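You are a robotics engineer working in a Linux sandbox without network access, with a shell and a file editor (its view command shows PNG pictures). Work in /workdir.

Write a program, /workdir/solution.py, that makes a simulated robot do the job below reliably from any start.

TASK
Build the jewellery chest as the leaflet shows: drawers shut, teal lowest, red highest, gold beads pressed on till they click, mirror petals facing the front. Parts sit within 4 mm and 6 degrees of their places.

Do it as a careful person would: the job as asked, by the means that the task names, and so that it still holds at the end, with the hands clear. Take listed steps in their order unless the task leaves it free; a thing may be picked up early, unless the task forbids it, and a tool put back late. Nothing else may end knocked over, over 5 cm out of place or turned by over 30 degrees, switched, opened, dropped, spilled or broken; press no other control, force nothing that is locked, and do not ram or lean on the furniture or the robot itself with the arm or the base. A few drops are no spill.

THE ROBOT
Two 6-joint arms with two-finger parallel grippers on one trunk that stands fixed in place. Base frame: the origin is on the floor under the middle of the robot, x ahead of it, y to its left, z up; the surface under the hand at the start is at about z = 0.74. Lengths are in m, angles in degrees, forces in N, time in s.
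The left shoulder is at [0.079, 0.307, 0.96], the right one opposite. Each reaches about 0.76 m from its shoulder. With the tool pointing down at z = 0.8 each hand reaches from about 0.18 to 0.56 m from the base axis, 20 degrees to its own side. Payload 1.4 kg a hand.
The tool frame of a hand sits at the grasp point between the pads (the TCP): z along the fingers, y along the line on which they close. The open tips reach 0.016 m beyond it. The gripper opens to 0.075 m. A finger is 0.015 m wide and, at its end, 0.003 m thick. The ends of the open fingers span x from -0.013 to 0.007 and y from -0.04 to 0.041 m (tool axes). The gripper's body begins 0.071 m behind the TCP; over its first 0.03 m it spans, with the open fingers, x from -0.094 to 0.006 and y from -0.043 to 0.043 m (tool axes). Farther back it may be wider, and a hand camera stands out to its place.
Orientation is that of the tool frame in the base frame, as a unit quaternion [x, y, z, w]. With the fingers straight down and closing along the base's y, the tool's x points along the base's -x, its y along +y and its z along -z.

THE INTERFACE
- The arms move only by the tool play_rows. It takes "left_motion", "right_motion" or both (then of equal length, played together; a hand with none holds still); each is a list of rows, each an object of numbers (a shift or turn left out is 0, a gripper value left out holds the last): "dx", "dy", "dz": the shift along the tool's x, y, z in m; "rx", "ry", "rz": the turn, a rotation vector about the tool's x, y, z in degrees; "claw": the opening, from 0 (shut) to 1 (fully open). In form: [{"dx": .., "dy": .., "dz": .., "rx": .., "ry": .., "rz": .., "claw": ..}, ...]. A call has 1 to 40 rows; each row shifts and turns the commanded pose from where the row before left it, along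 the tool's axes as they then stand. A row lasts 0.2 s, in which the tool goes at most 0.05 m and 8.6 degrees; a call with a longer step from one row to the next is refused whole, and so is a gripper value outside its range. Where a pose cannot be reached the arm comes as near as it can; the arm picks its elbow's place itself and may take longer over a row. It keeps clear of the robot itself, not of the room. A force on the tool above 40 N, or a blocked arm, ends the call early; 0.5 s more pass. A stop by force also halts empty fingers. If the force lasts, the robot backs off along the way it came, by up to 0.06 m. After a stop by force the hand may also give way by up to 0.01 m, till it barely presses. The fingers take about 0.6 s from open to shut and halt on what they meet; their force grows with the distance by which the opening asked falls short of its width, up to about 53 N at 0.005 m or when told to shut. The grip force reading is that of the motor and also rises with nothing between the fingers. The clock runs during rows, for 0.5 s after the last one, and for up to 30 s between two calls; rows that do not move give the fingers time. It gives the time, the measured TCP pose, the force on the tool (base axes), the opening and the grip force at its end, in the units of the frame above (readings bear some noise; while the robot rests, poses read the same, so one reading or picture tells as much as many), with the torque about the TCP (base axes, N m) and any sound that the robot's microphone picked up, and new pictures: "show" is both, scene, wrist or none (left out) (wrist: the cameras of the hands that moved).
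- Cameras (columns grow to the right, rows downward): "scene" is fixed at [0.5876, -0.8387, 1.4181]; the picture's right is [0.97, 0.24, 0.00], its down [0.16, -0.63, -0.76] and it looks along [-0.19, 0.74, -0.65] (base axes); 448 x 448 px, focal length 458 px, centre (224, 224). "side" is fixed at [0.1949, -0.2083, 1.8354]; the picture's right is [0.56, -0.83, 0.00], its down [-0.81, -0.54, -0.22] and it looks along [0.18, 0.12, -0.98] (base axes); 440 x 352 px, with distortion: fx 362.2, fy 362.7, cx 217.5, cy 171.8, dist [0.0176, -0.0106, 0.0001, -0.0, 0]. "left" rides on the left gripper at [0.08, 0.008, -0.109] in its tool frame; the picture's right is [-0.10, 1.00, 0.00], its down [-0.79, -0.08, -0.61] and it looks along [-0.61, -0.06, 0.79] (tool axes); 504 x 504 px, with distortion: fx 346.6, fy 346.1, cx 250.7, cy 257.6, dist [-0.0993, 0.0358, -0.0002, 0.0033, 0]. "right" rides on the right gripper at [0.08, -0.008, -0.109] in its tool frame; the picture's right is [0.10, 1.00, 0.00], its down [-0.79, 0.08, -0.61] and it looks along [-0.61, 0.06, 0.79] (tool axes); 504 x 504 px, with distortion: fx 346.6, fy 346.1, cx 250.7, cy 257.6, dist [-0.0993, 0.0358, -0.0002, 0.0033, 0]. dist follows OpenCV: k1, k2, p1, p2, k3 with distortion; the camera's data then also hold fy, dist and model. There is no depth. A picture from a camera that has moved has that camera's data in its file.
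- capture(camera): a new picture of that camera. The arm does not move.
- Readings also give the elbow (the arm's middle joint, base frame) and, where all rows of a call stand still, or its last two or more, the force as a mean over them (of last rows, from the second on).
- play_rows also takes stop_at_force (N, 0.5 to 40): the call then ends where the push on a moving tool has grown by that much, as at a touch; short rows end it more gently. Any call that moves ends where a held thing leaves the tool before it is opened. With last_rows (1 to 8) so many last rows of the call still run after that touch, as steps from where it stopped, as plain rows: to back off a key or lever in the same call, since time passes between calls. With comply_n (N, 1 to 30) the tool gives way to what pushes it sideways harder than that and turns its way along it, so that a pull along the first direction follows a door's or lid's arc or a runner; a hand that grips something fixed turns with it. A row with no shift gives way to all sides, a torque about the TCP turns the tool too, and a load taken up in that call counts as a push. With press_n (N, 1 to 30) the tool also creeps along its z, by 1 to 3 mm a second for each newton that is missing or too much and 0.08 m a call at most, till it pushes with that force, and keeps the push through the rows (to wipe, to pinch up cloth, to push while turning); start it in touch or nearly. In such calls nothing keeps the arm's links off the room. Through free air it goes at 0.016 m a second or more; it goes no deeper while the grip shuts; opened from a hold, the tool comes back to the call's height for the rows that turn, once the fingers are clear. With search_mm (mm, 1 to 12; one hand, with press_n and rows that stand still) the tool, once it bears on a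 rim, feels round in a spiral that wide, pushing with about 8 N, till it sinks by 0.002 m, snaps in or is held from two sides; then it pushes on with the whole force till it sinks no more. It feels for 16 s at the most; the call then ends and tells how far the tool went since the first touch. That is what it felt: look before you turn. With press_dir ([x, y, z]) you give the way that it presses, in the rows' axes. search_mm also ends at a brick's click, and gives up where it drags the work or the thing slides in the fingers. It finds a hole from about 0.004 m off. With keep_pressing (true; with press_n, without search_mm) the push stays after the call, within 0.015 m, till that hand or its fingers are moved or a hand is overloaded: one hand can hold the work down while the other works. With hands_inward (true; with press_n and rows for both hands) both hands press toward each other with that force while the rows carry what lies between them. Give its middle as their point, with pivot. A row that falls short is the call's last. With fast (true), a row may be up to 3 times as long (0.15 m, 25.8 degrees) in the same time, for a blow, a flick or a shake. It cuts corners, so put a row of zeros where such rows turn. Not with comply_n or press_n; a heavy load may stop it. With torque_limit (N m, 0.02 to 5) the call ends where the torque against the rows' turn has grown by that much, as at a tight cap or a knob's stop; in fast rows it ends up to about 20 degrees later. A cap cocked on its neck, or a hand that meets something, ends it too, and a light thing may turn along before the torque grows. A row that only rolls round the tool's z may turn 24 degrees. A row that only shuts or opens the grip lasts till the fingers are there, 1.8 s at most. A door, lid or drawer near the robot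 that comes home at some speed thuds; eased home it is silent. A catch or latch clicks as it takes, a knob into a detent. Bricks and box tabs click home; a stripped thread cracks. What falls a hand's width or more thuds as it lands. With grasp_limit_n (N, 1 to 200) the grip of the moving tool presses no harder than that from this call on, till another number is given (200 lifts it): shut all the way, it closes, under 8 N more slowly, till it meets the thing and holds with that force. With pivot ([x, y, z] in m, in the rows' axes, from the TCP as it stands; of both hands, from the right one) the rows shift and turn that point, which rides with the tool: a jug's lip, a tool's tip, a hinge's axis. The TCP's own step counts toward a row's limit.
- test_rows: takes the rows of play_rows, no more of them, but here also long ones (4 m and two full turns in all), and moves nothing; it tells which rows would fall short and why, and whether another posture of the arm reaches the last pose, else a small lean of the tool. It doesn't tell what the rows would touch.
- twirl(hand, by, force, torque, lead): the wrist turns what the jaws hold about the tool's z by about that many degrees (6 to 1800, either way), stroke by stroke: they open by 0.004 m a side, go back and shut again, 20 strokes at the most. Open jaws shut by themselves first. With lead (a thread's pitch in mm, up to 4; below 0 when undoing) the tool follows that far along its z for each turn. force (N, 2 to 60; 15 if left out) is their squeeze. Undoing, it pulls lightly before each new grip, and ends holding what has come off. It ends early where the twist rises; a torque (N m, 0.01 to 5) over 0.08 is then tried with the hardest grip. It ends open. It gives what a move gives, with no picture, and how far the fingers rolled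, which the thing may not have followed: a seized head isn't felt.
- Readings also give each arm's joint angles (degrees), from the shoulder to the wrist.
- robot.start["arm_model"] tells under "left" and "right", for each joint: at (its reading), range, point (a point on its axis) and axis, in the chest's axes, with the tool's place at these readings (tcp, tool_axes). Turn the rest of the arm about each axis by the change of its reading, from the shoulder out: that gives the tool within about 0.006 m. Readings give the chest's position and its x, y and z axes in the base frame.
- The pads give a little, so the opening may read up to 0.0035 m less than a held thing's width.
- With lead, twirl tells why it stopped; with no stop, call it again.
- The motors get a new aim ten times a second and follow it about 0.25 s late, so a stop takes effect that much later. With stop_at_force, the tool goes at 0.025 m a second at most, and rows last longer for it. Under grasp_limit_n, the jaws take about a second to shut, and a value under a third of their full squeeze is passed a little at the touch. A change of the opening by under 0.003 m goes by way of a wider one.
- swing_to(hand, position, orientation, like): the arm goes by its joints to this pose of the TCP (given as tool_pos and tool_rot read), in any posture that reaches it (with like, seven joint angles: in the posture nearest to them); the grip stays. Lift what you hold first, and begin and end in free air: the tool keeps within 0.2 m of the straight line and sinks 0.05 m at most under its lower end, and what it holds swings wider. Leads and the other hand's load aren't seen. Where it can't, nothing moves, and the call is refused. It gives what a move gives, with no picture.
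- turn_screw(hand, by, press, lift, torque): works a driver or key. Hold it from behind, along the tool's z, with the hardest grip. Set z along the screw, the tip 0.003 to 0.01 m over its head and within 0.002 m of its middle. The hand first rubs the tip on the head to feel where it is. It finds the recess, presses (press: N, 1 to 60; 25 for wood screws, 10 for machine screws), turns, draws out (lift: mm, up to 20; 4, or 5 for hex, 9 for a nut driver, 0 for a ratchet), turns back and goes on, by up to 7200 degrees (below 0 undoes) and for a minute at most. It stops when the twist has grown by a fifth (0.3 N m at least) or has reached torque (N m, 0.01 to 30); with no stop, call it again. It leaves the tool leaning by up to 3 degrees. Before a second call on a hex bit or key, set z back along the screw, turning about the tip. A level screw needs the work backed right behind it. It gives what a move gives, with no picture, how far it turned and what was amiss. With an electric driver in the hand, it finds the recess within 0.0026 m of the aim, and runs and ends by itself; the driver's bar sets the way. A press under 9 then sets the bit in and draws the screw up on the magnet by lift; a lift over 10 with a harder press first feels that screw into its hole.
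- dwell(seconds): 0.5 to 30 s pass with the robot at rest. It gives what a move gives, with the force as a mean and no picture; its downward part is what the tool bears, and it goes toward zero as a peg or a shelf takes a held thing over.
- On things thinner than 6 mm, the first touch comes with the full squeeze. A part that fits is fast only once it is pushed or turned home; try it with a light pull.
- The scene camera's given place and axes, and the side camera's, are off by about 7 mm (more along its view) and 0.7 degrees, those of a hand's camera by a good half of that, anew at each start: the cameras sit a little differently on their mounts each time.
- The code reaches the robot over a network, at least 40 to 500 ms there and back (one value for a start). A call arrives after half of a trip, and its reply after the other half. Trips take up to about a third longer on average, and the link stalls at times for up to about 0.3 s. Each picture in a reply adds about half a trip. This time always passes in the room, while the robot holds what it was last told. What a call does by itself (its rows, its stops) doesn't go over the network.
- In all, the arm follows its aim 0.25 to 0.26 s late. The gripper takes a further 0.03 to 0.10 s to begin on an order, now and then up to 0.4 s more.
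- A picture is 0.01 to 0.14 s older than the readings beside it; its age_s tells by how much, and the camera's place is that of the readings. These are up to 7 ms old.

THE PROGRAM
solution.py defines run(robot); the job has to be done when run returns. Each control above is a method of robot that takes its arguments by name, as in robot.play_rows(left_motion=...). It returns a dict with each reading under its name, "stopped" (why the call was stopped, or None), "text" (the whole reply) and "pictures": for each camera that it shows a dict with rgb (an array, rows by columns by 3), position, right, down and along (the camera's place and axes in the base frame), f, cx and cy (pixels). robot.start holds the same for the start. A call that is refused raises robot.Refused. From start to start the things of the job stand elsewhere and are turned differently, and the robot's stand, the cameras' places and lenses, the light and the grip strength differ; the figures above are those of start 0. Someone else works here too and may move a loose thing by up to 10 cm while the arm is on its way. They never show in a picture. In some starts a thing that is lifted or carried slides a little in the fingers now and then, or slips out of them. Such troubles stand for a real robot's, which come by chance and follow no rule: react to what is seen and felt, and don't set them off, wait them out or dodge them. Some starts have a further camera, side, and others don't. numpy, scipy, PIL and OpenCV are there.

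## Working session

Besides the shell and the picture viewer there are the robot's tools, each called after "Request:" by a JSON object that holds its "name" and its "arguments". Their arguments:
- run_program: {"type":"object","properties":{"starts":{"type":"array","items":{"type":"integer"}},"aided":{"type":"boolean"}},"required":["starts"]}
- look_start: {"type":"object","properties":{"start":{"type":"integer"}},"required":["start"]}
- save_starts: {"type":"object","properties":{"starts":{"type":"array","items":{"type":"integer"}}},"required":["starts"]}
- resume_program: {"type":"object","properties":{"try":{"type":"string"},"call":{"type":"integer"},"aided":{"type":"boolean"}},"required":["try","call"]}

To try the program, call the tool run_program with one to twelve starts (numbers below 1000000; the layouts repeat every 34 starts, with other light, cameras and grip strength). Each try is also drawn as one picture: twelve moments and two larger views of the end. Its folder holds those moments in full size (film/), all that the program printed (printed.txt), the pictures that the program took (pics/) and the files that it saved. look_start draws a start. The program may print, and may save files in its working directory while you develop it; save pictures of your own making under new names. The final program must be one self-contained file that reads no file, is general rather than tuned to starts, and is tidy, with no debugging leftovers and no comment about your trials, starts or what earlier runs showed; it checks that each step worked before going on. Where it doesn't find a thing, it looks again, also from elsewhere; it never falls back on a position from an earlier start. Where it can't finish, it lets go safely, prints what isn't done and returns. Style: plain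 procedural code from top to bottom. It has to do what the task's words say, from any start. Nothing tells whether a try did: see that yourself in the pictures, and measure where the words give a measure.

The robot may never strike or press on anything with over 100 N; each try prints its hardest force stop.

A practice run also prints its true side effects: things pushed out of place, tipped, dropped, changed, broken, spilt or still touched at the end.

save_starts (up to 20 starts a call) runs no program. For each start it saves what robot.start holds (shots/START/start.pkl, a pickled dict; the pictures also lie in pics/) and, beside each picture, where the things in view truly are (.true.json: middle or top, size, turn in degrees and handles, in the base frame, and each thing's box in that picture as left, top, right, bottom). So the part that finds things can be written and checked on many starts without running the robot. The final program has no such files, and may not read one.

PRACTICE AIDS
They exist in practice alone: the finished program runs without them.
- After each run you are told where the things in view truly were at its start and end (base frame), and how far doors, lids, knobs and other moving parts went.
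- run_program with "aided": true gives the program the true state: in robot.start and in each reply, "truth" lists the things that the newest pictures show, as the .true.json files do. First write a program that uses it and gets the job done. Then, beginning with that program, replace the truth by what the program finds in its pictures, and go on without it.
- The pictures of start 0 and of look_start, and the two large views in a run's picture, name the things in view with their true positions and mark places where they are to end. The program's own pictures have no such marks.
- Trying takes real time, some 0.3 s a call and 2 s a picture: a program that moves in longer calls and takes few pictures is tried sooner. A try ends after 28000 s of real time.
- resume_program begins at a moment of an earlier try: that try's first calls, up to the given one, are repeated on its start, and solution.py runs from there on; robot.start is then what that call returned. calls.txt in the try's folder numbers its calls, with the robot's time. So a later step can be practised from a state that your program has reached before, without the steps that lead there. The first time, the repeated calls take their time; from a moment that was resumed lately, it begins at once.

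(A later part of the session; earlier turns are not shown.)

```bash
cd /workdir && cat src/f_move.py src/g_look.py
```

```text
# ---------------------------------------------------------------- the state of the work

def new_world(robot):
    """A part's pose is in the work frame, or in the tool frame of the hand that holds it.

    A part that is "known" is kept clear of; it is "sure" once it has been seen there."""
    world = {"robot": robot, "chance": np.random.default_rng(0), "arms": {hand: new_arm(robot.start, hand) for hand in HANDS},
             "parts": {name: {"kind": kind, "shape": SHAPES[kind], "pose": part_pose(place, yaw), "holder": None,
                              "known": name in LAYOUT, "sure": name in ("jig", "plinth")} for name, (kind, place, yaw) in {**LAYOUT, **STREWN}.items()}}
    note(world, robot.start)
    for arm in world["arms"].values():
        arm.update(aim=arm["q"], stray=True, bias=np.zeros(6), local=np.eye(4), board=pose((500, 0, 748)))
    return world


def note(world, reply):
    world["reply"] = reply
    for hand, arm in world["arms"].items():
        arm["q"], arm["gap"] = joints_for(arm["foot"], read_pose(reply, hand)), 1000 * reply[hand + "_finger_gap"]
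    return reply


def tool_at(arm, q=None):
    """The tool's true pose in the work frame at joint angles as read, by default the present ones."""
    q = arm["q"] if q is None else q
    return forward(arm["local"] @ true_base(arm), q + bend_of(arm, q))[0]


def joints_to(arm, T):
    """The joint readings at which the tool truly is at T."""
    q = joints_for(arm["local"] @ true_base(arm), T)
    return q - bend_of(arm, q - bend_of(arm, q))


def joint_margin(arm, q):
    """Degrees to the nearest joint limit, by the readings or truly."""
    return np.min([np.minimum(each - LIMITS[:, 0], LIMITS[:, 1] - each).min(-1) for each in (q, q + bend_of(arm, q))], 0)


def pose_of(world, name):
    part = world["parts"][name]
    return part["pose"] if part["holder"] is None else tool_at(world["arms"][part["holder"]]) @ part["pose"]


def held_by(world, hand):
    return [name for name, part in world["parts"].items() if part["holder"] == hand]


def part_bodies(world, but=()):
    return [(part["shape"], pose_of(world, name)) for name, part in world["parts"].items() if part["known"] and name not in but]


def between_arms(world):
    return np.mean([true_base(arm)[:3, 3] for arm in world["arms"].values()], 0)


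def obstacles(world, but=()):
    return [(TABLE, np.eye(4)), (TRUNK, pose(between_arms(world)))] + part_bodies(world, but)


def hand_bodies(T, gap):
    return [(PALM, T)] + [(FINGERS[side], T @ pose(Y * side * gap / 2)) for side in (-1, 1)] + [(MOUNT, T)]


def arm_bodies(arm, q=None, gap=None, as_read=False):
    q = arm["q"] if q is None else q
    tool, links = forward(arm["foot"], q) if as_read else forward(arm["local"] @ true_base(arm), q + bend_of(arm, q))
    return hand_bodies(tool, arm["gap"] if gap is None else gap) + [(FOREARM, links[..., 2, :, :]), (WRIST, links[..., 3, :, :])]


def skin_of(bodies, stride=1):
    return np.concatenate([apply(T, shape["skin"][::stride]) for shape, T in bodies], -2)


def room(arm, q, gap, bodies, load=(), enough=30, stride=1):
    """How clear of the bodies the arm and its load stay, for each of these postures; a stride makes it a quick guess."""
    own = arm_bodies(arm, q, gap)
    tool, corners = own[0][1], np.vstack([apply(T, shape["corners"]) for shape, T in bodies])[::stride]
    return np.minimum(clearance(skin_of(own + [(shape, tool @ T) for shape, T in load], stride), bodies, enough).min(-1),
                      clearance(apply(inverse(tool), corners), hand_bodies(np.eye(4), gap) + list(load), enough).min(-1))


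def leeway(arm, q, other, other_q, enough=30, stride=1):
    """How far these postures are from where the robot's own guard, going by the readings, parts the arms."""
    own, others = arm_bodies(arm, q, as_read=True), arm_bodies(other, other_q, as_read=True)
    return np.minimum(clearance(skin_of(own, stride), others[4:], enough + 15).min(-1),
                      clearance(skin_of(own[4:], stride), others[:3], enough + 15).min(-1)) - 15


def free_room(world, hand, q, gap, **fineness):
    """How clear of everything, the other arm included, this arm and what it holds stay."""
    arm, other, held = world["arms"][hand], world["arms"][OTHER[hand]], held_by(world, hand)
    load = [(world["parts"][name]["shape"], world["parts"][name]["pose"]) for name in held]
    return np.minimum(room(arm, q, gap, obstacles(world, held) + arm_bodies(other), load, **fineness),
                      leeway(arm, q, other, other["q"], **fineness))


# ---------------------------------------------------------------- moving

# By this much each joint's command has to lead before the joint follows.  An arm's "aim" is its
# command in joint angles, and its "bias" the lead that it needs besides, against its weight.
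FRICTION = np.array([0.2, 0.5, 0.6, 0.6, 0.4, 0.4])


def paced(arm, corners, speed):
    """Joint angles row by row along a path in joint space, easing in and out; speed in mm a row, for all legs or for each."""
    dense = np.vstack([np.linspace(a, b, 12, endpoint=False) for a, b in zip(corners[:-1], corners[1:])] + [corners[-1]])
    poses = forward(arm["foot"], dense)[0]
    steps = difference(poses[1:], poses[:-1])
    spans = np.maximum(length(steps[:, :3]), 5.5 * length(steps[:, 3:])).reshape(-1, 12)
    rows = np.r_[0, np.cumsum(spans / np.reshape(speed, (-1, 1)) + 1e-9)]
    count = int(np.ceil(rows[-1])) + (2 if rows[-1] > 2 else 0)
    shares = np.cumsum(np.minimum(np.minimum(np.arange(count), np.arange(count)[::-1]) + 1, 3))
    return np.stack([np.interp(shares / shares[-1] * rows[-1], rows, column) for column in dense.T], 1)


def play(world, hand, aims, claw=None, **options):
    """Commands these joint angles, one a row.  Tells whether all rows were played."""
    arm = world["arms"][hand]
    for first in range(0, len(aims), 40):
        chunk = np.array(aims[first:first + 40])
        poses = forward(arm["foot"], np.vstack([arm["aim"], chunk]))[0]
        rows = [dict(zip(("dx", "dy", "dz", "rx", "ry", "rz"), map(float, np.r_[step[:3, 3] / 1000, turn_of(step)])))
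                for step in inverse(poses[:-1]) @ poses[1:]]
        if claw is not None:
            rows[0]["claw"] = float(np.clip(claw / 75, 0, 1))
        try:
            reply = note(world, world["robot"].play_rows(**{hand + "_motion": rows}, **options))
        except world["robot"].Refused:
            return False
        if reply["stopped"] or "short by" in reply["text"]:
            arm["aim"], arm["stray"] = arm["q"] + (0 if "measured one" in reply["text"] else arm["bias"]), True
            return False
        arm["aim"] = chunk[-1]
    return True


def set_claw(world, hand, gap):
    play(world, hand, [world["arms"][hand]["aim"]] * 3, gap)


def resync(world, hand):
    """Sets the commanded pose anew to where the hand is; for free air only."""
    arm = world["arms"][hand]
    T = forward(arm["foot"], arm["q"])[0]
    try:
        reply = world["robot"].swing_to(hand=hand, position=(T[:3, 3] / 1000).tolist(), like=world["reply"][hand + "_joint angles"],
                                        orientation=Rotation.from_matrix(T[:3, :3]).as_quat().tolist())
    except world["robot"].Refused:
        return
    arm["aim"], arm["stray"] = arm["q"], False
    note(world, reply)


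def glide(world, hand, T, speed=10):
    """Moves the tool straight to T, leading each joint by its friction."""
    arm = world["arms"][hand]
    way = joints_to(arm, nudged(tool_at(arm), np.linspace(0, 1, 7)[:, None] * difference(T, tool_at(arm))))
    lead = arm["bias"] + FRICTION * np.clip(np.diff(way, axis=0) / 0.02, -1, 1)
    return play(world, hand, paced(arm, np.vstack([arm["aim"], way[0] + lead[0], way[1:] + lead]), speed))


def stroke(world, hand, T, way, back, beyond=0.0):
    """Draws back from T and comes forward along the way, so that each joint stops from a known side."""
    arm = world["arms"][hand]
    start, end = joints_to(arm, shifted(T, np.outer([-back, beyond], way)))
    lead = FRICTION * np.where(end - start > -0.02, 1, -1)
    drawn = paced(arm, np.array([arm["aim"], start + arm["bias"] - 1.8 * lead]), 14)
    forth = np.linspace(start, end, 2 + int((back + beyond) / 6)) + arm["bias"] + lead
    return play(world, hand, np.vstack([drawn, drawn[-1], forth]))


def arrive(world, hand, T, way, back, within):
    """Strokes up to T until the tool stops that near it, learning the arm's bias meanwhile.  Backs off if blocked."""
    arm = world["arms"][hand]
    bias = arm["bias"]
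    for gain, blocked in ((1.0, 15), (0.7, 7), (0.6, 6), (0.5, 6), (0.5, 6)):
        if not stroke(world, hand, T, way, back):
            return False
        miss = difference(tool_at(arm), T)
        if length(miss[:3]) > blocked:
            arm["bias"] = 0.7 * bias
            glide(world, hand, shifted(tool_at(arm), -back * way))
            return False
        close = length(miss[:3]) < within and length(miss[3:]) < 0.8
        arm["bias"] = arm["bias"] + (0.5 if close else gain) * np.clip(joints_to(arm, T) - arm["q"], -2, 2)
        if close:
            break
    return length(miss[:3]) < 2 * within + 1


def within_limits(q):
    return np.clip(q, LIMITS[:, 0] + 5, LIMITS[:, 1] - 5)


def way_out(world, hand, q, gap):
    """Postures that lead from this one, in short steps, away from what is near."""
    arm, way, spare = world["arms"][hand], [q], free_room(world, hand, q[None], gap, enough=70, stride=2)[0]
    while spare < 55 and len(way) < 8:
        shifts = max(20, 0.8 * spare) * unit(world["chance"].normal(size=(30, 3)) + 0.3 * Z)
        tried = within_limits(joints_to(arm, shifted(tool_at(arm, way[-1]), shifts)))
        found = free_room(world, hand, tried, gap, enough=70, stride=3)
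        best = np.argmax(found + 0.15 * shifts[:, 2])
        if found[best] < spare - 3:
            break
        way, spare = way + [tried[best]], found[best]
    return np.array(way)


def detour(world, hand, ends, gap):
    """Corners of a way between two postures that keeps well clear of things."""
    out, back = (way_out(world, hand, q, gap) for q in ends)
    sizes = np.linspace(0, 40, 36)
    swerves = sizes[:, None] * (world["chance"].normal(size=(36, 6)) * (0.3, 0.5, 0.6, 0.6, 0.3, 0.3) + (0, -0.8, 0.2, 0.4, 0, 0))
    middles = within_limits(np.linspace(out[-1], back[-1], 6)[[1, 4], None] + swerves)
    ways = np.vstack([np.linspace(out[-1], middles[0], 6)[1:], np.linspace(*middles, 10)[1:-1], np.linspace(middles[1], back[-1], 6)[:-1]])
    best = np.argmax(free_room(world, hand, ways, gap, enough=55, stride=7).min(0) - sizes / 3)
    return np.vstack([out, middles[:, best], back[::-1]])


def travel(world, hand, goal, claw=None):
    """Takes the arm through free air to these joint angles, the more slowly the nearer it comes to things."""
    arm = world["arms"][hand]
    gap, ends = max(arm["gap"], claw or 0), np.array([arm["q"], goal])
    for wanted, growth in ((45, 0.3), (30, 0.1), (25, 0.05), (18, 0), (12, 0)):
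        way = np.vstack([ends[0], paced(arm, ends if wanted > 40 else detour(world, hand, ends, gap), 14)])
        spare = free_room(world, hand, way, gap, enough=75, stride=2)
        from_ends = length(tool_at(arm, way)[:, None, :3, 3] - tool_at(arm, ends)[:, :3, 3])
        if (spare > np.minimum(wanted, (spare[[0, -1]] - 4 + growth * from_ends).min(1))).all():
            break
    else:
        return False
    if arm["stray"] and spare[0] > 15:
        resync(world, hand)
    arm["local"] = np.eye(4)
    speed = np.clip(ndimage.minimum_filter1d(spare, 3)[1:] / 1.7 - 2, 6, 42)
    rows = paced(arm, np.vstack([arm["aim"], way[1:] + arm["bias"]]), speed)
    return play(world, hand, np.vstack([rows, rows[-1]]), claw)


def park(world, hand):
    rest = np.array([20 if hand == "left" else -20, -15, 0, 75, 0, 0.0])
    return np.abs(world["arms"][hand]["q"] - rest).max() < 4 or travel(world, hand, rest)


def make_way(world, hand, postures):
    """Parks the other arm unless it is well out of this one's way to the postures."""
    arm, other = world["arms"][hand], world["arms"][OTHER[hand]]
    way = np.vstack([np.linspace(arm["q"], postures[0], 9), postures])
    load = [(world["parts"][name]["shape"], world["parts"][name]["pose"]) for name in held_by(world, hand)]
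    spare = np.minimum(room(arm, way, 75, arm_bodies(other), load, 50, 2), leeway(arm, way, other, other["q"], 50, 2))
    return (spare[:3].min() > spare[0] - 3 and spare[3:].min() > 45) or park(world, OTHER[hand])


# ---------------------------------------------------------------- looking

LOCAL_DOUBT = np.diag([0.8, 0.8, 0.5, 0.1, 0.1, 0.15]) ** 2


def add_tones(world, view, ground):
    """How like each of the kit's colours each pixel is, judged against the colour of the board."""
    if ground is not None:
        world[view["camera"] + " ground"] = ground
    tone = view["log"] - world.get(view["camera"] + " ground", np.median(view["log"], (0, 1))).astype(np.float32)
    light, warm, green = tone.mean(2), tone[..., 0] - tone[..., 2], tone[..., 1] - tone[..., ::2].mean(2)
    plain = ramp(np.abs(green - 0.03), 0.17, 0.11)
    card, grey = plain * ramp(warm, 0.28, 0.42), plain * ramp(light + 2.5 * warm, 0.12, 0.32) * ramp(warm, 0.42, 0.28)
    view["like"] = {"card": card, "marble": grey, "faced": card + grey,
                    "white": ramp(light, 0.15, 0.4) * ramp(warm, 0.5, 0.35),
                    "gold": ramp(warm, 0.65, 0.82) * ramp(green, 0.08, 0.17),
                    "teal": ramp(green - warm, 0.18, 0.32) * ramp(green, 0.05, 0.11),
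                    "purple": ramp(green, -0.09, -0.18) * ramp(warm, 0.35, 0.2),
                    "red": ramp(green, -0.1, -0.2) * ramp(warm, 0.25, 0.4)}


def ramp(values, low, high):
    return np.clip((values - low) / (high - low), 0, 1)


def silhouette(view, bodies):
    """A picture that is 1 where the bodies show."""
    image = np.zeros(view["rgb"].shape[:2], np.float32)
    for shape, T in bodies:
        for piece in shape["pieces"]:
            corners = apply(T, piece)
            if ((corners - view["pose"][:3, 3]) @ view["pose"][:3, 2]).min() > 5:
                outline = cv2.convexHull(np.rint(8 * pixels_of(view, corners).clip(-3000, 3000)).astype(np.int32))
                cv2.fillConvexPoly(image, outline, 1, shift=3)
    return image


def whole_squares(view, spread):
    """The shift of the camera by whole squares that puts the plinth and its jig where they show."""
    white, wood = view["like"]["white"], view["like"]["card"]
    plinth, jig = (SHAPES[name]["faces"][SHAPES[name]["faces"][:, 1, 2] > 0.9, 0] for name in ("plinth", "jig"))
    around = np.array([[x, y, 0] for x in range(-95, 100, 6) for y in range(-100, 101, 6) if abs(x + 3) > 78 or abs(y) > 80], float)
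    reach = np.arange(-np.ceil(3 * spread / GRID), np.ceil(3 * spread / GRID) + 1) * GRID
    shifts = np.array([[x, y, 0] for x in reach for y in reach])
    free = 1 - silhouette(view, view["hand"])
    scores = np.zeros(len(shifts))
    for points, image in ((plinth, white), (jig[np.abs(jig[:, 1]) < 80], wood), (around, 1 - np.maximum(white, wood))):
        pixels = pixels_of(view, points - shifts[:, None])
        seen = in_picture(view, pixels) * sample(free, pixels)
        scores += (seen * (2 * sample(image, pixels) - 1)).mean(1)
    second, best = np.argsort(scores)[-2:]
    return shifts[best] if scores[best] > 0.8 and scores[best] > scores[second] + 0.3 else None


def place_view(world, view, T):
    """Takes T for the camera's pose, and with that for the pose of its hand."""
    arm = world["arms"][view["camera"]]
    arm["local"] = T @ inverse(true_camera(arm, arm["q"])[0])
    view.update(pose=T, hand=hand_bodies(tool_at(arm), arm["gap"])[:3])


def screens_in(world, view, but=()):
    return view["hand"] + arm_bodies(world["arms"][OTHER[view["camera"]]]) + part_bodies(world, but)


def look(world, hand):
    """A picture from this hand, placed by the board's grid; what that shows corrects the arm's model."""
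    arm = world["arms"][hand]
    view = new_view(world["robot"].capture(camera=hand)["pictures"][hand])
    camera, A = true_camera(arm, arm["q"])
    view.update(camera=hand, placed=False, doubt=A @ arm["doubt"] @ A.T + LOCAL_DOUBT)
    place_view(world, view, arm["local"] @ camera)
    spread = np.sqrt(np.diag(view["doubt"]))
    pixels, normals = pale_lines(view)
    rays, eye = rays_of(view, pixels) @ view["pose"][:3, :3].T, view["pose"][:3, 3]
    spots = eye + rays * eye[2] / np.maximum(-rays[:, 2:], 0.01)
    keep = (np.abs(spots[:, :2] - (-48, 0)) < (155, 405) + 2 * spread[:2]).all(1)
    keep[keep] = ~hidden(spots[keep], eye, screens_in(world, view) if spread[:2].max() < 10 else view["hand"], 1.0)
    pixels, normals = pixels[keep], normals[keep]
    found = grid_fit(view, pixels, normals, view["pose"], (max(2, spread[2]), max(0.4, spread[3:].max())))
    add_tones(world, view, np.median(sample(view["log"], pixels + 3.5 * normals), 0) if found else None)
    if found and spread[:2].max() > 4:
        place_view(world, view, found[0])
        shift = whole_squares(view, spread[:2].max())
        found = None if shift is None else (shifted(found[0], shift), found[1])
        place_view(world, view, camera)
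    if found:
        seen, weight = found[0], found[1] / 4 + 1e-6 * np.eye(6)
        view["miss"] = miss = difference(seen, camera)
        if miss @ np.linalg.solve(np.linalg.inv(weight) + view["doubt"], miss) < 120:
            arm["sightings"].append((arm["q"], seen, np.linalg.inv(np.linalg.inv(weight) + LOCAL_DOUBT)))
            learn_errors(arm)
            view.update(placed=True, doubt=np.linalg.inv(weight + np.linalg.inv(view["doubt"])))
            place_view(world, view, nudged(camera, view["doubt"] @ weight @ miss))
    return view


def viewpoint(world, hand, targets, heading=None, steep=55, distance=190, but=(), wanted=22, athwart=np.zeros(3), along=None):
    """Joint angles from which this hand's camera sees each group of points, as nearly as wished.

    It may be wished to look athwart one direction and along another, either way."""
    arm, targets = world["arms"][hand], np.array(targets, float, ndmin=3)
    middle, base = targets.mean((0, 1)), true_base(arm)[:3, 3]
    natural = np.degrees(np.arctan2(middle[1] - base[1], middle[0] - base[0]))
    azimuth, elevation, far, aside, above = world["chance"].uniform((-110, 0, 0, -25, 0), (110, 88, 0.8, 25, 26), (6000, 5)).T
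    azimuth, towards = natural + azimuth, (turn((natural + azimuth)[:, None] * Z) @ turn(elevation[:, None] * Y))[..., 0]
    tools = pose(R=turn((azimuth + aside)[:, None] * Z) @ turn((elevation - above - 52)[:, None] * Y) @ tool_pose((0, 0, 0))[:3, :3])
    eyes = middle - distance * np.exp(far)[:, None] * towards
    tools = shifted(tools, eyes - (tools @ arm["camera"])[:, :3, 3])
    q, seen = joints_to(arm, tools), apply(inverse(tools @ arm["camera"])[:, None], targets)
    across, down = np.moveaxis(seen[..., :2] / seen[..., 2:], -1, 0)
    in_view = (np.abs(across) < np.where(down < -0.13, 0.68, 0.24)) & (down > -0.68) & (down < 0.4)
    cost = (abs(azimuth - (natural if heading is None else heading)) / 40 + abs(elevation - steep) / 25 + 4 * far + abs(above - 14) / 30
            + 6 * (towards @ athwart) ** 2 + np.maximum(12 - joint_margin(arm, q), 0) / 8)
    if along is not None:
        cost += 8 * np.maximum(0.7 - np.abs(towards @ along), 0)
    least = cost + 10 * (1 - in_view.mean(2)).sum(1)
    usable = np.nonzero(joint_margin(arm, q) > 2)[0]
    usable, screens = usable[np.argsort(least[usable])][:800], part_bodies(world, but) + arm_bodies(world["arms"][OTHER[hand]])
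    best = np.inf, None
    for batch in np.split(usable, range(100, len(usable), 100)):
        if len(batch) == 0 or least[batch[0]] > best[0] - 3 * len(targets):
            break
        for i in batch[free_room(world, hand, q[batch], 75, enough=wanted + 5, stride=7) > wanted + 2][:30]:
            shows = in_view[i] & ~hidden(targets.reshape(-1, 3), eyes[i], screens, -0.5).reshape(in_view[i].shape)
            total = cost[i] + 10 * (1 - shows.mean(1)).sum()
            if total < best[0] and free_room(world, hand, q[[i]], 75)[0] > wanted:
                best = total, q[i]
    return best[1]


def outline_near(world, names, spot):
    """Some points on these parts' edges, mostly near the spot."""
    points = np.vstack([apply(pose_of(world, name), world["parts"][name]["shape"]["edges"][:, 0]) for name in names])
    near = np.exp(-length(points - spot) / 30)
    return world["chance"].choice(points, 30, p=near / near.sum())


def look_at(world, hand, targets, **wishes):
    goal = viewpoint(world, hand, targets, **wishes)
    return look(world, hand) if goal is not None and travel(world, hand, goal, claw=75) else None
```

```bash
cd /workdir && cat src/k_plan.py src/m_run.py
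```

```text
# ---------------------------------------------------------------- choosing grasps

BACK_OFF = pose(-Z * 45)
HOVER = 22
# The hand as a few balls, (x, z, radius) in the tool frame, for a first guess at whether two hands fit.
HAND_BALLS = np.array([(0, 9, 8), (-6, -5, 14), (-15, -25, 23), (-28, -48, 34), (-66, -68, 40), (-20, -72, 40),
                       (-44, -125, 42), (-44, -185, 48), (45, -118, 16), (90, -115, 24)], float)


def pinches_of(kind):
    """Places to pinch a part: point, closing axis, width, the spot (x, z) of the pads that meets the point, cost."""
    if kind in ("side", "back"):
        spots = [(0, 95, 0), (-24, 95, 0.5), (24, 95, 0.5), (-24, 52, 0.5), (24, 52, 0.5), (-24, 14, 1), (24, 14, 1), (0, 12, 1)]
        return [((x, 0, z), Y, 5, (0.5, 0), cost) for x, z, cost in spots] + [((0, 0, 112), X, 29, (x, 8), 25) for x in (4.5, 5.5, 6.5)]
    if kind == "top":
        rim = [(-35, -30), (-35, 0), (-35, 30), (-20, -43), (-20, 43)]
        return ([((18, y, 17), X, 18, (0.5, depth), abs(y) / 40) for y in (-30, 0, 30) for depth in (11, 13)]
                + [((x, y, 5.5), Z, 11, (0.5, 2), 1 + abs(y) / 40) for x, y in rim])
    if kind == "bead":
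        return [((0, 0, 0), Y, 18, (x, 11.7), abs(x - 0.5) / 3) for x in (-2.2, 0.5, 3.3)]
    if kind in ("tall", "short"):
        height = SHAPES[kind]["high"][2]
        spots = [(0, 0, 1.5), (0, 0.45, 0), (0, 0.7, 0.5), (0, 0.82, 1.5), (-0.15, 0.5, 1), (0.15, 0.5, 1)]
        return ([((x * height, 0, z * height), Y, 5.5, (0.5, 7), cost) for x, z, cost in spots]
                + [((0, 0, z * height), X, width * height, (0.5, 8), cost) for z, width, cost in ((0.29, 0.617, 9), (0.52, 0.585, 10))])
    peg = [((-10, 0, 16.5), turn(roll * X) @ Y, 6, (x, 11.5), abs(roll) / 30) for roll in (-60, -30, 0, 30, 60) for x in (-4.5, 5.5)]
    return peg + [((x, side * 38.5, z), Y, 3, (0.5, 10), 4) for side in (-1, 1) for x, z in ((18, 24), (21, 26.5))]


def grasps_for(world, kind):
    """Tool poses on a part, with their widths and costs: its pinches at every angle that it leaves free."""
    if kind + " grasps" not in world:
        grasps, from_above = [], kind in ("bead", "teal", "purple", "red")
        for point, axis, width, (x, z), cost in pinches_of(kind):
            for y in (axis, -axis):
                for along in turn(np.arange(0, 360, 7.5 if from_above else 15)[:, None] * axis) @ (Y if axis[0] else X):
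                    G = pose(point, np.c_[cross(y, along), y, along]) @ pose((-x, 0, -z))
                    hands = hand_bodies(G, width + 5) + hand_bodies(G, width + 26)[1:3] + hand_bodies(G @ pose(-Z * 12), width + 26)[1:3]
                    if (along[2] < -0.35 or not from_above) and distance_to(SHAPES[kind], skin_of(hands)).min() > 0.8:
                        grasps.append((G, width, cost))
        world[kind + " grasps"] = [np.array(column, float) for column in zip(*grasps)]
    return world[kind + " grasps"]


def spins_of(kind):
    """The turns that leave a part as it is."""
    return pose(R=turn(np.arange(0, 360, {"bead": 15, "back": 180}.get(kind, 360))[:, None] * Z))


def posture_cost(arm, q):
    margin = joint_margin(arm, q).min(0)
    return np.where(margin > 1.5, np.maximum(14 - margin, 0) / 4, np.inf)


def crowding(spare):
    """The cost of having so little room."""
    return np.where(spare > 1.5, np.maximum(7 - spare, 0) ** 2 / 2, np.inf)


def opening_at(arm, q, width, bodies):
    """How wide the fingers are best opened around a part of this width in these postures, and the room left then."""
    spare = [room(arm, q, width + extra, bodies).min() for extra in (22, 14, 8)]
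    best = np.argmax(np.minimum(spare, (6, 4.5, 3)) + (0.2, 0.1, 0))
    return width + (22, 14, 8)[best], spare[best]


def meeting(world, name, giver, held, taken, widths):
    """Joint angles for the giver at which the part can change from the one grasp to the other."""
    one, two, chance, count = world["arms"][giver], world["arms"][OTHER[giver]], world["chance"], 1500
    yaw = chance.uniform(-30, 110, count) * (1 if giver == "right" else -1)
    R = (turn(yaw[:, None] * Z) @ turn(chance.uniform(0, 110, (count, 1)) * -Y) @ tool_pose((0, 0, 0))[:3, :3]
         @ turn(chance.uniform(-115, 115, (count, 1)) * Z))
    giving = pose(between_arms(world) + chance.uniform((230, -90, -70), (390, 90, 60), (count, 3)), R)
    taking = giving @ inverse(held) @ taken
    q, p = (joints_to(arm, np.stack([T, T @ BACK_OFF])) for arm, T in ((one, giving), (two, taking)))
    cost = posture_cost(one, q) + posture_cost(two, p) + length(q[0] - one["q"]) / 100 + np.abs(p[0, :, 5]) / 100
    cost += np.maximum(np.abs(p[1, :, 0]) - 60, 0) / 10
    bodies, load = obstacles(world, [name]), [(world["parts"][name]["shape"], inverse(held))]
    for i in [i for i in np.argsort(cost)[:25] if cost[i] < 6]:
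        if min(room(two, p[:, i], widths[1] + 26, arm_bodies(one, q[0, i], widths[0])).min(),
               room(one, q[:, i], widths[0] + 22, arm_bodies(two, p[0, i], widths[1])).min()) < 7:
            return None
        if min(leeway(two, p[:, i], one, q[0, i]).min(), room(one, q[:, i], widths[0] + 22, bodies, load).min() - 15,
               room(two, p[:, i], widths[1] + 26, bodies).min() - 15) > 10:
            return q[0, i]
    return None


def cheapest_chain(starts, swaps, ends):
    """The (hand, grasp) steps, with up to three changes of hand, that cost least in all."""
    best = np.inf, None
    for hand in HANDS:
        value, came = starts[hand], []
        for _ in range(4):
            total = value + ends[hand]
            if total.min() < best[0]:
                chain = [(hand, total.argmin())]
                for origin in came[::-1]:
                    chain.insert(0, (OTHER[chain[0][0]], origin[chain[0][1]]))
                best = total.min(), chain
            through = value[:, None] + swaps[hand]
            value, came, hand = through.min(0), came + [through.argmin(0)], OTHER[hand]
    return best[1]


def plan(world, name, job):
    """How the part gets from where it is to the goal: a list of steps, each with a hand and its grasp.

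    The first step has the part's pose to pick it at, later ones a meeting, the last one the goal as turned."""
    part, arms, way = world["parts"][name], world["arms"], job["way"]
    goal = shifted(job["goal"], -job["short"] * way)
    (grasps, widths, costs), spins, bodies = grasps_for(world, part["kind"]), spins_of(part["kind"]), obstacles(world, [name])
    if part["holder"]:
        grasps = np.concatenate([grasps, inverse(part["pose"])[None]])
        widths, costs = np.r_[widths, arms[part["holder"]]["gap"]], np.r_[costs, 0]
    poses = {"pick": pose_of(world, name) @ spins, "put": goal @ spins}
    lever = length(cross(grasps[:, :3, 3] - part["shape"]["faces"][:, 0].mean(0), way @ goal[:3, :3]))
    joints, cost, guessed = {}, {}, {}
    miss = (job["goal"] - poses["pick"][0])[:3, 3]
    out = (miss @ way - job["entry"] - 12) * way if length(cross(miss, way)) < 12 and miss @ way < job["entry"] + 5 else 32 * Z
    for end, clear in (("pick", out), ("put", (job["short"] - job["entry"] - HOVER - 3) * way)):
        T = poses[end][:, None] @ grasps
        outline = np.array([np.vstack([apply(P, shape["corners"]) for shape, P in hand_bodies(np.eye(4), width + 8)]) for width in widths])
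        guessed[end] = crowding(clearance(apply(T, outline), bodies, 8).min(-1))
        for hand in HANDS:
            joints[end, hand] = joints_to(arms[hand], np.stack([T, T @ BACK_OFF, shifted(T, clear)]))
            cost[end, hand] = guessed[end] + posture_cost(arms[hand], joints[end, hand]) + costs / 2
            cost[end, hand] += (1 + T[..., 2, 2]) / 2 + (lever / 20 if end == "put" else 0)
            if end == "pick" and part["holder"]:
                cost[end, hand] = np.where((np.arange(len(grasps)) == len(grasps) - 1) & (hand == part["holder"]), 0, np.inf)[None]
    balls = apply(grasps, HAND_BALLS[:, :2] @ [X, Z]).astype(np.float32)
    apart = np.min([length(balls[:, None, k] - balls[None, :, m]) - HAND_BALLS[k, 2] - HAND_BALLS[m, 2]
                    for k in range(len(HAND_BALLS)) for m in range(len(HAND_BALLS))], 0)
    swaps = {hand: np.where(apart > 6, 4 + np.maximum(30 - apart, 0) / 10 + costs / 2, np.inf) for hand in HANDS}
    checked = {}
    for _ in range(600):
        chain = cheapest_chain({hand: cost["pick", hand].min(0) for hand in HANDS}, swaps, {hand: cost["put", hand].min(0) for hand in HANDS})
        if chain is None:
            break
        steps = [{"hand": hand, "grasp": grasps[i], "width": widths[i], "out": out} for hand, i in chain]
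        for end, k in (("put", -1), ("pick", 0))[:1 if part["holder"] else 2]:
            hand, i = chain[k]
            spin = cost[end, hand][:, i].argmin()
            if (end, hand, spin, i) not in checked:
                q = joints[end, hand][:, spin, i]
                opening, spare = opening_at(arms[hand], q[:2], widths[i], bodies)
                spare = min(spare, room(arms[hand], q[::2], widths[i], bodies).min())
                cost[end, hand][spin, i] += max(crowding(spare) - guessed[end][spin, i], 0) + (widths[i] + 22 - opening) / 7
                checked[end, hand, spin, i] = True
                break
            steps[k][end] = poses[end][spin]
        else:
            for step, (hand, i), (_, j) in zip(steps[1:], chain, chain[1:]):
                if (hand, i, j) not in checked:
                    checked[hand, i, j] = meeting(world, name, hand, grasps[i], grasps[j], widths[[i, j]])
                step["meeting"] = checked[hand, i, j]
                if step["meeting"] is None:
                    swaps[hand][i, j] = np.inf
                    break
            else:
                return steps
    return None


# ---------------------------------------------------------------- the leaflet's steps

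TRIES = 5


def new_job(goal, way, entry, mouth, on, play=(1, 1, 0.3, 0.2, 0.2, 1), short=0, most=10, push=None, throat=4.5, lift=0):
    """The part enters the mouth along the way, is guided from the throat on, and is home at the goal after `entry` mm."""
    return {"goal": goal, "way": way, "entry": entry, "mouth": np.array(mouth, float), "on": on, "play": play,
            "short": short, "most": most, "push": push, "throat": throat, "lift": lift}


def leaflet():
    walls = ["plinth", "first side panel", "second side panel", "back panel"]
    jobs = {"first side panel": new_job(part_pose((1.5, 44, 22)), -Z, 15, (1.5, 44, 22), walls[:1]),
            "second side panel": new_job(part_pose((1.5, -44, 22), 180), -Z, 15, (1.5, -44, 22), walls[:2]),
            "back panel": new_job(part_pose((37, 0, 22), -90), -Z, 15, (37, 0, 22), walls[:3]),
            "top": new_job(part_pose((0, 0, 130.5)), -Z, 7, (0, 0, 137.5), walls, push=((-8, 0, 11), 0))}
    for k, (colour, short) in enumerate((("teal", 35), ("purple", 15), ("red", 15))):
        jobs[colour + " drawer"] = new_job(part_pose((-36.5, 0, 22 + 36 * k)), X, 66.5, (-36.5, 0, 38 + 36 * k), walls + ["top"],
                                           short=short, push=((-5, 0, 16.5), 18), throat=10.5, lift=0.7)
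    for k, (name, colour) in enumerate((("first", "teal"), ("second", "purple"), ("third", "red"))):
        jobs[name + " bead"] = new_job(pose((-49, 0, 38.5 + 36 * k), turn(-90 * Y)), X, 9.5, (-51, 0, 38.5 + 36 * k), [colour + " drawer"],
                                       play=(1.5, 1.2, 0.6, 0.5, 0.5, 1), most=90, push=((0, 0, 7.5), 0))
    for name, y in (("first short petal", -36.5), ("second short petal", 36.5), ("tall petal", 0)):
        jobs[name] = new_job(part_pose((18, y, 152.5), -90), -Z, 10.5, (18, y, 152.5), ["top"])
    return jobs


def seat(world, name, job, goal):
    """Checks that a part that was let go is home, and presses it on where it isn't."""
    for allowed in (1.5 if job["push"] else 3.2, 2, 3.2):
        short = inspect(world, name, job, goal)
        if short is not None and short < allowed:
            world["parts"][name]["pose"] = goal
            return True
        if short is None or not (job["push"] and press(world, name, job)):
            break
    world["parts"][name]["sure"] = False
    return False


def mount(world, name, job):
    """Brings one part to its place, beginning anew from where it is after each mishap."""
    part = world["parts"][name]
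    for _ in range(TRIES):
        if not (still_held(world, name) or part["sure"] or find(world, name)):
            return False
        steps = plan(world, name, job)
        if steps is None and part["holder"]:
            set_down(world, name)
        elif steps and (part["holder"] or pick(world, name, steps[0])) and all(hand_over(world, name, step) for step in steps[1:]):
            goal = pose(job["goal"][:3, 3], steps[-1]["put"][:3, :3])
            if put(world, name, job, goal) and seat(world, name, job, goal):
                return True
    return False


def run(robot):
    world, jobs = new_world(robot), leaflet()
    if survey(world):
        for name in [*STREWN, *jobs]:
            if not world["parts"][name]["sure"]:
                find(world, name)
        for name in list(jobs):
            if not mount(world, name, jobs[name]):
                break
            del jobs[name]
    for hand in HANDS:
        for name in held_by(world, hand):
            set_down(world, name)
        park(world, hand)
    print("Not done: " + ", ".join(jobs) if jobs else "The chest is built.")
```

```bash
cd /workdir && cat src/l_act.py
```

```text
# ---------------------------------------------------------------- taking hold

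def doubt_at(T, doubt, point):
    """Restates a doubt about nudges of T, in its own axes, for nudges about the point in the outer axes."""
    R = T[:3, :3]
    A = np.hstack([np.vstack([R, 0 * R]), twists(T[None, :3, 3], R.T, point)])
    return A @ doubt @ A.T


def see_held(world, views, name, slip, astray):
    """Corrects a held part's place in its hand by the views.  Tells whether it showed in them.

    It may have slid and turned on the pads by `slip`, and the hand itself may be `astray` (mm and degrees)."""
    part = world["parts"][name]
    tool, T = tool_at(world["arms"][part["holder"]]), pose_of(world, name)
    spread = np.hypot((slip, 0.3, slip, 0.7, slip, 0.7), np.repeat((astray, astray / 3), 3)) * np.repeat((1, part["kind"] != "bead"), 3)
    seen, support = fit_bodies([(view, screens_in(world, view, [name])) for view in views], [(part["shape"], T)],
                               doubt_at(tool, np.diag(spread ** 2), T[:3, 3]))
    if support > 0.5:
        part["pose"] = inverse(tool) @ seen
    return support > 0.5


def still_held(world, name):
    """Whether the fingers still close on the part.  If not, it has to be looked for below them."""
    part = world["parts"][name]
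    if part["holder"] and abs(world["arms"][part["holder"]]["gap"] - part["gap"]) > max(1.5, 0.25 * part["gap"]):
        part.update(pose=pose(pose_of(world, name)[:3, 3] * (1, 1, 0)), holder=None, known=False, sure=False, fallen=True)
    return part["holder"] is not None


def relax(world, hand):
    """Takes the load off the arm."""
    arm = world["arms"][hand]
    play(world, hand, paced(arm, np.array([arm["aim"], arm["q"] + arm["bias"]]), 20))


def let_go(world, hand, opening):
    """Opens the fingers and draws them back."""
    relax(world, hand)
    for name in held_by(world, hand):
        world["parts"][name].update(pose=pose_of(world, name), holder=None)
    set_claw(world, hand, opening)
    glide(world, hand, tool_at(world["arms"][hand]) @ BACK_OFF)


def grip(world, name, step, opening):
    """Closes in on the part and shuts the fingers, which centre it.  Tells whether it is between them."""
    hand, part, arm = step["hand"], world["parts"][name], world["arms"][step["hand"]]
    T, broad = pose_of(world, name) @ step["grasp"], part["kind"] in ("side", "back", "top")
    by_tab = broad and step["width"] > 25
    if arrive(world, hand, T, T[:3, 2], 14, 2 if broad and not by_tab else 1.2):
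        if by_tab:
            # A tab is short, so the fingers are first laid on the shoulders beside it.
            glide(world, hand, shifted(T, -4 * pose_of(world, name)[:3, 2]))
        miss = difference(inverse(tool_at(arm)) @ T, np.eye(4)) * (1, 0, 1, 0, 1, 0)
        set_claw(world, hand, 0)
        if max(step["width"] - 4, 1) < arm["gap"] < step["width"] + 3:
            part.update(pose=nudged(np.eye(4), miss) @ inverse(step["grasp"]), holder=hand, gap=arm["gap"])
            return True
    let_go(world, hand, opening)
    return False


def close_up(world, hand, T, opening):
    """Brings the open hand to a pose from which it can close in on T, and takes a picture there."""
    arm, ready = world["arms"][hand], T @ BACK_OFF
    if travel(world, hand, joints_to(arm, ready), opening) and arrive(world, hand, ready, T[:3, 2], 8, 3):
        return look(world, hand)
    return None


def pick(world, name, step):
    hand, part, arm = step["hand"], world["parts"][name], world["arms"][step["hand"]]
    part["pose"], T = step["pick"], step["pick"] @ step["grasp"]
    q = joints_to(arm, np.stack([T @ BACK_OFF, T]))
    opening = opening_at(arm, q, step["width"], obstacles(world, [name]))[0]
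    view = make_way(world, hand, q) and close_up(world, hand, T, opening)
    seen = refit(world, view, name, spread_doubt(part, 1.5, 0.7, 2 if part["kind"] == "top" else 0.7, 1.5)) if view else None
    if seen is None:
        part["sure"] = False
        return False
    part["pose"] = seen
    return grip(world, name, step, opening) and glide(world, hand, shifted(tool_at(arm), step["out"])) and still_held(world, name)


def set_down(world, name):
    """Lays a held part on a free patch of the board, as low as the hand allows, and lets go."""
    part, chance, count = world["parts"][name], world["chance"], 4000
    hand, arm, shape = part["holder"], world["arms"][part["holder"]], part["shape"]
    yaw, pitch, roll = chance.uniform((-100, -20, -115), (100, 90, 115), (count, 3)).T[..., None]
    T = pose(chance.uniform((-170, -370, 0), (70, 370, 0), (count, 3)), turn(yaw * Z) @ turn(pitch * -Y) @ tool_pose((0, 0, 0))[:3, :3] @ turn(roll * Z))
    heights = apply(T @ part["pose"], shape["corners"])[..., 2]
    T = shifted(T, (2 - heights.min(1))[:, None] * Z)
    q, others = joints_to(arm, np.stack([T, T @ BACK_OFF, shifted(T, 35 * Z)])), part_bodies(world, [name])
    cost = posture_cost(arm, q) + np.ptp(heights, axis=1) / 5
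    for i in [i for i in np.argsort(cost)[:300] if cost[i] < np.inf]:
        if (room(arm, q[:, i], arm["gap"], others, [(shape, part["pose"])]).min() > 25
                and room(arm, q[:, i], arm["gap"] + 14, obstacles(world, [name])).min() > 3
                and make_way(world, hand, q[::-1, i]) and travel(world, hand, q[2, i])):
            glide(world, hand, T[i])
            break
    let_go(world, hand, arm["gap"] + 14)
    part.update(sure=False, fallen=True)


def look_aslant(world, hand, T):
    """A picture of what the fingers would pinch at T, from one side."""
    arm, swings = world["arms"][hand], world["chance"].uniform((-55, -25, -25), (55, 25, 25), (300, 3))
    q = joints_to(arm, T @ pose(R=turn(swings)) @ pose(-Z * world["chance"].uniform(55, 100, (300, 1))))
    cost = posture_cost(arm, q[None]) + np.abs(np.abs(swings[:, 0]) - 40) / 4 + length(swings[:, 1:]) / 20
    for i in np.argsort(cost)[:40]:
        if cost[i] < 9 and free_room(world, hand, q[[i]], 75)[0] > 22:
            return look(world, hand) if travel(world, hand, q[i], 75) else None
    return None


def hand_over(world, name, step):
    """The taker looks at the part from the side, then from where it closes in."""
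    taker, giver = step["hand"], world["arms"][OTHER[step["hand"]]]
    if not (make_way(world, giver["name"], step["meeting"][None]) and travel(world, giver["name"], step["meeting"]) and still_held(world, name)):
        return False
    view = look_aslant(world, taker, pose_of(world, name) @ step["grasp"])
    seen = view and still_held(world, name) and see_held(world, [view], name, 5, 1.5)
    view = still_held(world, name) and close_up(world, taker, pose_of(world, name) @ step["grasp"], step["width"] + 26)
    if not (view and still_held(world, name) and (see_held(world, [view], name, 1 if seen else 4, 1.8) or seen)):
        return False
    width = giver["gap"]
    if not grip(world, name, step, step["width"] + 26):
        return False
    let_go(world, giver["name"], width + 22)
    return still_held(world, name)


# ---------------------------------------------------------------- fitting parts together

def anchor(world, view, job):
    """Moves the view so that the parts which the job builds on show where they are taken to stand."""
    bodies = [(world["parts"][name]["shape"], world["parts"][name]["pose"]) for name in job["on"]]
    T = bodies[0][1]
    doubt = np.diag(job["play"]) ** 2 + doubt_at(pose(view["pose"][:3, 3]), view["doubt"], T[:3, 3])
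    seen, support = fit_bodies([(view, screens_in(world, view, job["on"]))], bodies, doubt)
    if support > 0.45:
        place_view(world, view, T @ inverse(seen) @ view["pose"])
    return support > 0.45


def take_aim(world, name, job, goal):
    """Measures the held part against its place, with its own hand's camera and with the other one.

    The other hand stays to watch if it is out of the way there."""
    part = world["parts"][name]
    hand, arm, other = part["holder"], world["arms"][part["holder"]], world["arms"][OTHER[part["holder"]]]
    targets = [outline_near(world, names, job["mouth"]) for names in ([name], job["on"])]
    watch = look_at(world, OTHER[hand], targets, steep=35, distance=180, wanted=28, athwart=job["way"] / 2, along=tool_at(arm)[:3, 1])
    views = [(view, anchor(world, view, job)) for view in (look(world, hand), watch) if view]
    standing, views = any(anchored for _, anchored in views), [view for view, anchored in views if anchored or view["placed"]]
    seen = standing and still_held(world, name) and see_held(world, views, name, 2.5 * len(views), 0.7)
    T = goal @ inverse(part["pose"]) if seen else tool_at(arm)
    q = joints_to(arm, np.stack([T, T @ BACK_OFF, shifted(T, -job["entry"] * job["way"])]))
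    stays = watch and min(room(arm, q, arm["gap"] + 22, arm_bodies(other)).min() - 5, leeway(arm, q, other, other["q"]).min()) > 12
    world["watcher"] = OTHER[hand] if stays else None
    return (stays or park(world, OTHER[hand])) and seen


def rub(world, hand, way, ease):
    """Moves the command once round a small circle about the way, rocking the tool, and eases the push by so many mm."""
    arm = world["arms"][hand]
    radii = turn(np.arange(0, 361, 45)[:, None] * way) @ np.roll(way, 1)
    steps = np.vstack([np.c_[4 * radii, 0.8 * cross(way, radii)], np.zeros(6)]) - np.r_[ease * way, 0, 0, 0]
    play(world, hand, arm["aim"] + joints_to(arm, nudged(tool_at(arm), steps)) - joints_to(arm, tool_at(arm)))


def peck(world, name, job, goal, scatter):
    """Sets the part lightly against its place and rubs it about there, again and again, till it enters.  Tells whether it did."""
    part, way = world["parts"][name], job["way"]
    hand, arm = part["holder"], world["arms"][part["holder"]]
    touching = shifted(goal, job["lift"] * Z - job["entry"] * way)
    tip = apply(inverse(touching), job["mouth"])
    for offset in scatter:
        T = shifted(touching, offset) @ inverse(part["pose"])
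        if not (stroke(world, hand, T, way, 6, job["throat"] + 3.5) and still_held(world, name)):
            return False
        miss = apply(pose_of(world, name), tip) - job["mouth"] - offset
        if miss @ way < job["throat"]:
            rub(world, hand, way, -3)
        if (apply(pose_of(world, name), tip) - job["mouth"]) @ way > job["throat"]:
            return True
        arm["bias"] = arm["bias"] + 0.5 * (joints_to(arm, shifted(T, miss @ way * way - miss)) - joints_to(arm, T))
    return False


def shove(world, hand, way, distance, most):
    """Pushes the tool so far along the way, leading it by up to `most` and steering it back onto its line."""
    arm = world["arms"][hand]
    start, steer, lead, gone = tool_at(arm), np.zeros(6), 5.0, 0.0
    for _ in range(60):
        on_line = shifted(start, gone * way)
        steer = np.clip(steer + 0.4 * (joints_to(arm, on_line) - arm["q"]), -4, 4)
        along = joints_to(arm, shifted(on_line, way)) - joints_to(arm, on_line)
        aim = joints_to(arm, on_line) + lead * along + FRICTION * np.sign(along) + arm["bias"] + steer
        played = play(world, hand, paced(arm, np.array([arm["aim"], aim]), 12))
        before, gone = gone, (tool_at(arm) - start)[:3, 3] @ way
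        if not played or "click" in world["reply"]["text"] or gone > distance or (lead >= most and gone < before + 0.7):
            break
        lead = min(lead + 4, most) if gone < before + 2 else max(lead - 1, 5)
    return gone


def drive(world, name, job, goal):
    """Pushes a part that has entered on to where it is let go, and rubs it free where it sticks.  Tells whether it got there."""
    hand, way = world["parts"][name]["holder"], job["way"]
    for _ in range(3):
        left = (goal - pose_of(world, name))[:3, 3] @ way - job["short"]
        if shove(world, hand, way, left + (0 if job["short"] else 2), job["most"]) > left - 2.5 or "click" in world["reply"]["text"]:
            return True
        rub(world, hand, way, 0)
    return False


def put(world, name, job, goal):
    part, way = world["parts"][name], job["way"]
    hand, arm = part["holder"], world["arms"][part["holder"]]
    hover, near = (shifted(goal, 4 * job["lift"] * Z - (job["entry"] + back) * way) for back in (HOVER, 6))
    q = joints_to(arm, np.stack([hover, goal]) @ inverse(part["pose"]))
    if not (make_way(world, hand, q) and travel(world, hand, q[0])):
        return False
    for spread in (0.3, 0.8, 1.3):
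        if not (still_held(world, name) and arrive(world, hand, hover @ inverse(part["pose"]), way, 6, 3)):
            return False
        scatter = cross(way, world["chance"].normal(size=(4, 3))) * np.linspace(0, 2 * spread, 4)[:, None]
        if (take_aim(world, name, job, goal) and arrive(world, hand, near @ inverse(part["pose"]), way, 8, 1.2)
                and peck(world, name, job, goal, scatter) and drive(world, name, job, goal)):
            q = joints_to(arm, np.stack([tool_at(arm), tool_at(arm) @ BACK_OFF]))
            let_go(world, hand, opening_at(arm, q, arm["gap"], obstacles(world, [name]))[0])
            return True
        if part["holder"]:
            relax(world, hand)
            glide(world, hand, shifted(tool_at(arm), ((hover - pose_of(world, name))[:3, 3] @ way) * way))
    return False


def press(world, name, job):
    """Pushes a part that has entered its place the rest of the way, with the fingertips on a spot of it."""
    part, way, bodies, (spot, gap) = world["parts"][name], job["way"], obstacles(world, [name]), job["push"]
    yaw, pitch = (each.ravel() for each in np.meshgrid(np.arange(-45, 46, 15), np.arange(0, 91, 5)))
    R = turn(yaw[:, None] * Z) @ turn(pitch[:, None] * -Y) @ tool_pose((0, 0, 0))[:3, :3]
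    tips = apply(pose(R=R), box((-5, 6.3), (-gap / 2 - 1, gap / 2 + 1), (16,)))
    foremost = R @ (0.5, 0, 16)
    foremost += ((tips @ way).max(1) - foremost @ way)[:, None] * way
    T, short = pose(apply(job["goal"], spot) - foremost, R), (job["goal"] - part["pose"])[:3, 3] @ way
    options = []
    for hand, arm in world["arms"].items():
        q = joints_to(arm, np.stack([T, shifted(T, -short * way), shifted(T, -(short + 25) * way)]))
        cost = posture_cost(arm, q) + np.where(R[:, :, 2] @ way > 0.6, 6 * (1 - R[:, :, 2] @ way), np.inf) + np.abs(yaw) / 15
        for i in [i for i in np.argsort(cost)[:40] if cost[i] < np.inf]:
            options.append((cost[i] + crowding(room(arm, q[:, i], gap, bodies).min()), hand, i))
    cost, hand, i = min(options, default=(np.inf, None, None))
    if cost == np.inf:
        return False
    arm, ready, world["watcher"] = world["arms"][hand], shifted(T[i], -(short + 25) * way), None
    q = joints_to(arm, np.stack([ready, T[i]]))
    if not (make_way(world, hand, q) and travel(world, hand, q[0], gap) and arrive(world, hand, ready, way, 8, 2)):
        return False
    look(world, hand)
    if arrive(world, hand, shifted(ready, 20 * way), way, 8, 1.5):
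        shove(world, hand, way, short + 8, job["most"])
    part["pose"] = shifted(part["pose"], max(short - 1, 0) * way)
    return glide(world, hand, shifted(tool_at(arm), -35 * way))


def inspect(world, name, job, goal):
    """How far short of its goal a part that was let go sits, or None if it does not show on the way there."""
    part, way = world["parts"][name], job["way"]
    part["pose"] = shifted(goal, -max((goal - part["pose"])[:3, 3] @ way, 0) * way)
    doubt = spread_doubt(part, 0.7, 0.7, 1.2, 1.2)
    doubt[:3, :3] += 3.5 ** 2 * np.outer(way, way)
    hands = sorted(HANDS, key=lambda hand: length(tool_at(world["arms"][hand])[:3, 3] - job["mouth"]))
    for hand in [None] * bool(world["watcher"]) + hands:
        if hand is None:
            view = look(world, world["watcher"])
        else:
            targets = [outline_near(world, names, job["mouth"]) for names in ([name], job["on"])]
            view = look_at(world, hand, targets, steep=35, athwart=way, along=goal[:3, 1])
        seen = refit(world, view, name, doubt, by_colour=False) if view and (anchor(world, view, job) or view["placed"]) else None
        miss = None if seen is None else difference(goal, seen)
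        if miss is not None and length(cross(miss[:3], way)) < 3.5 and length(miss[3:]) < 5.5:
            part["pose"] = seen
            return miss[:3] @ way
    return None
```

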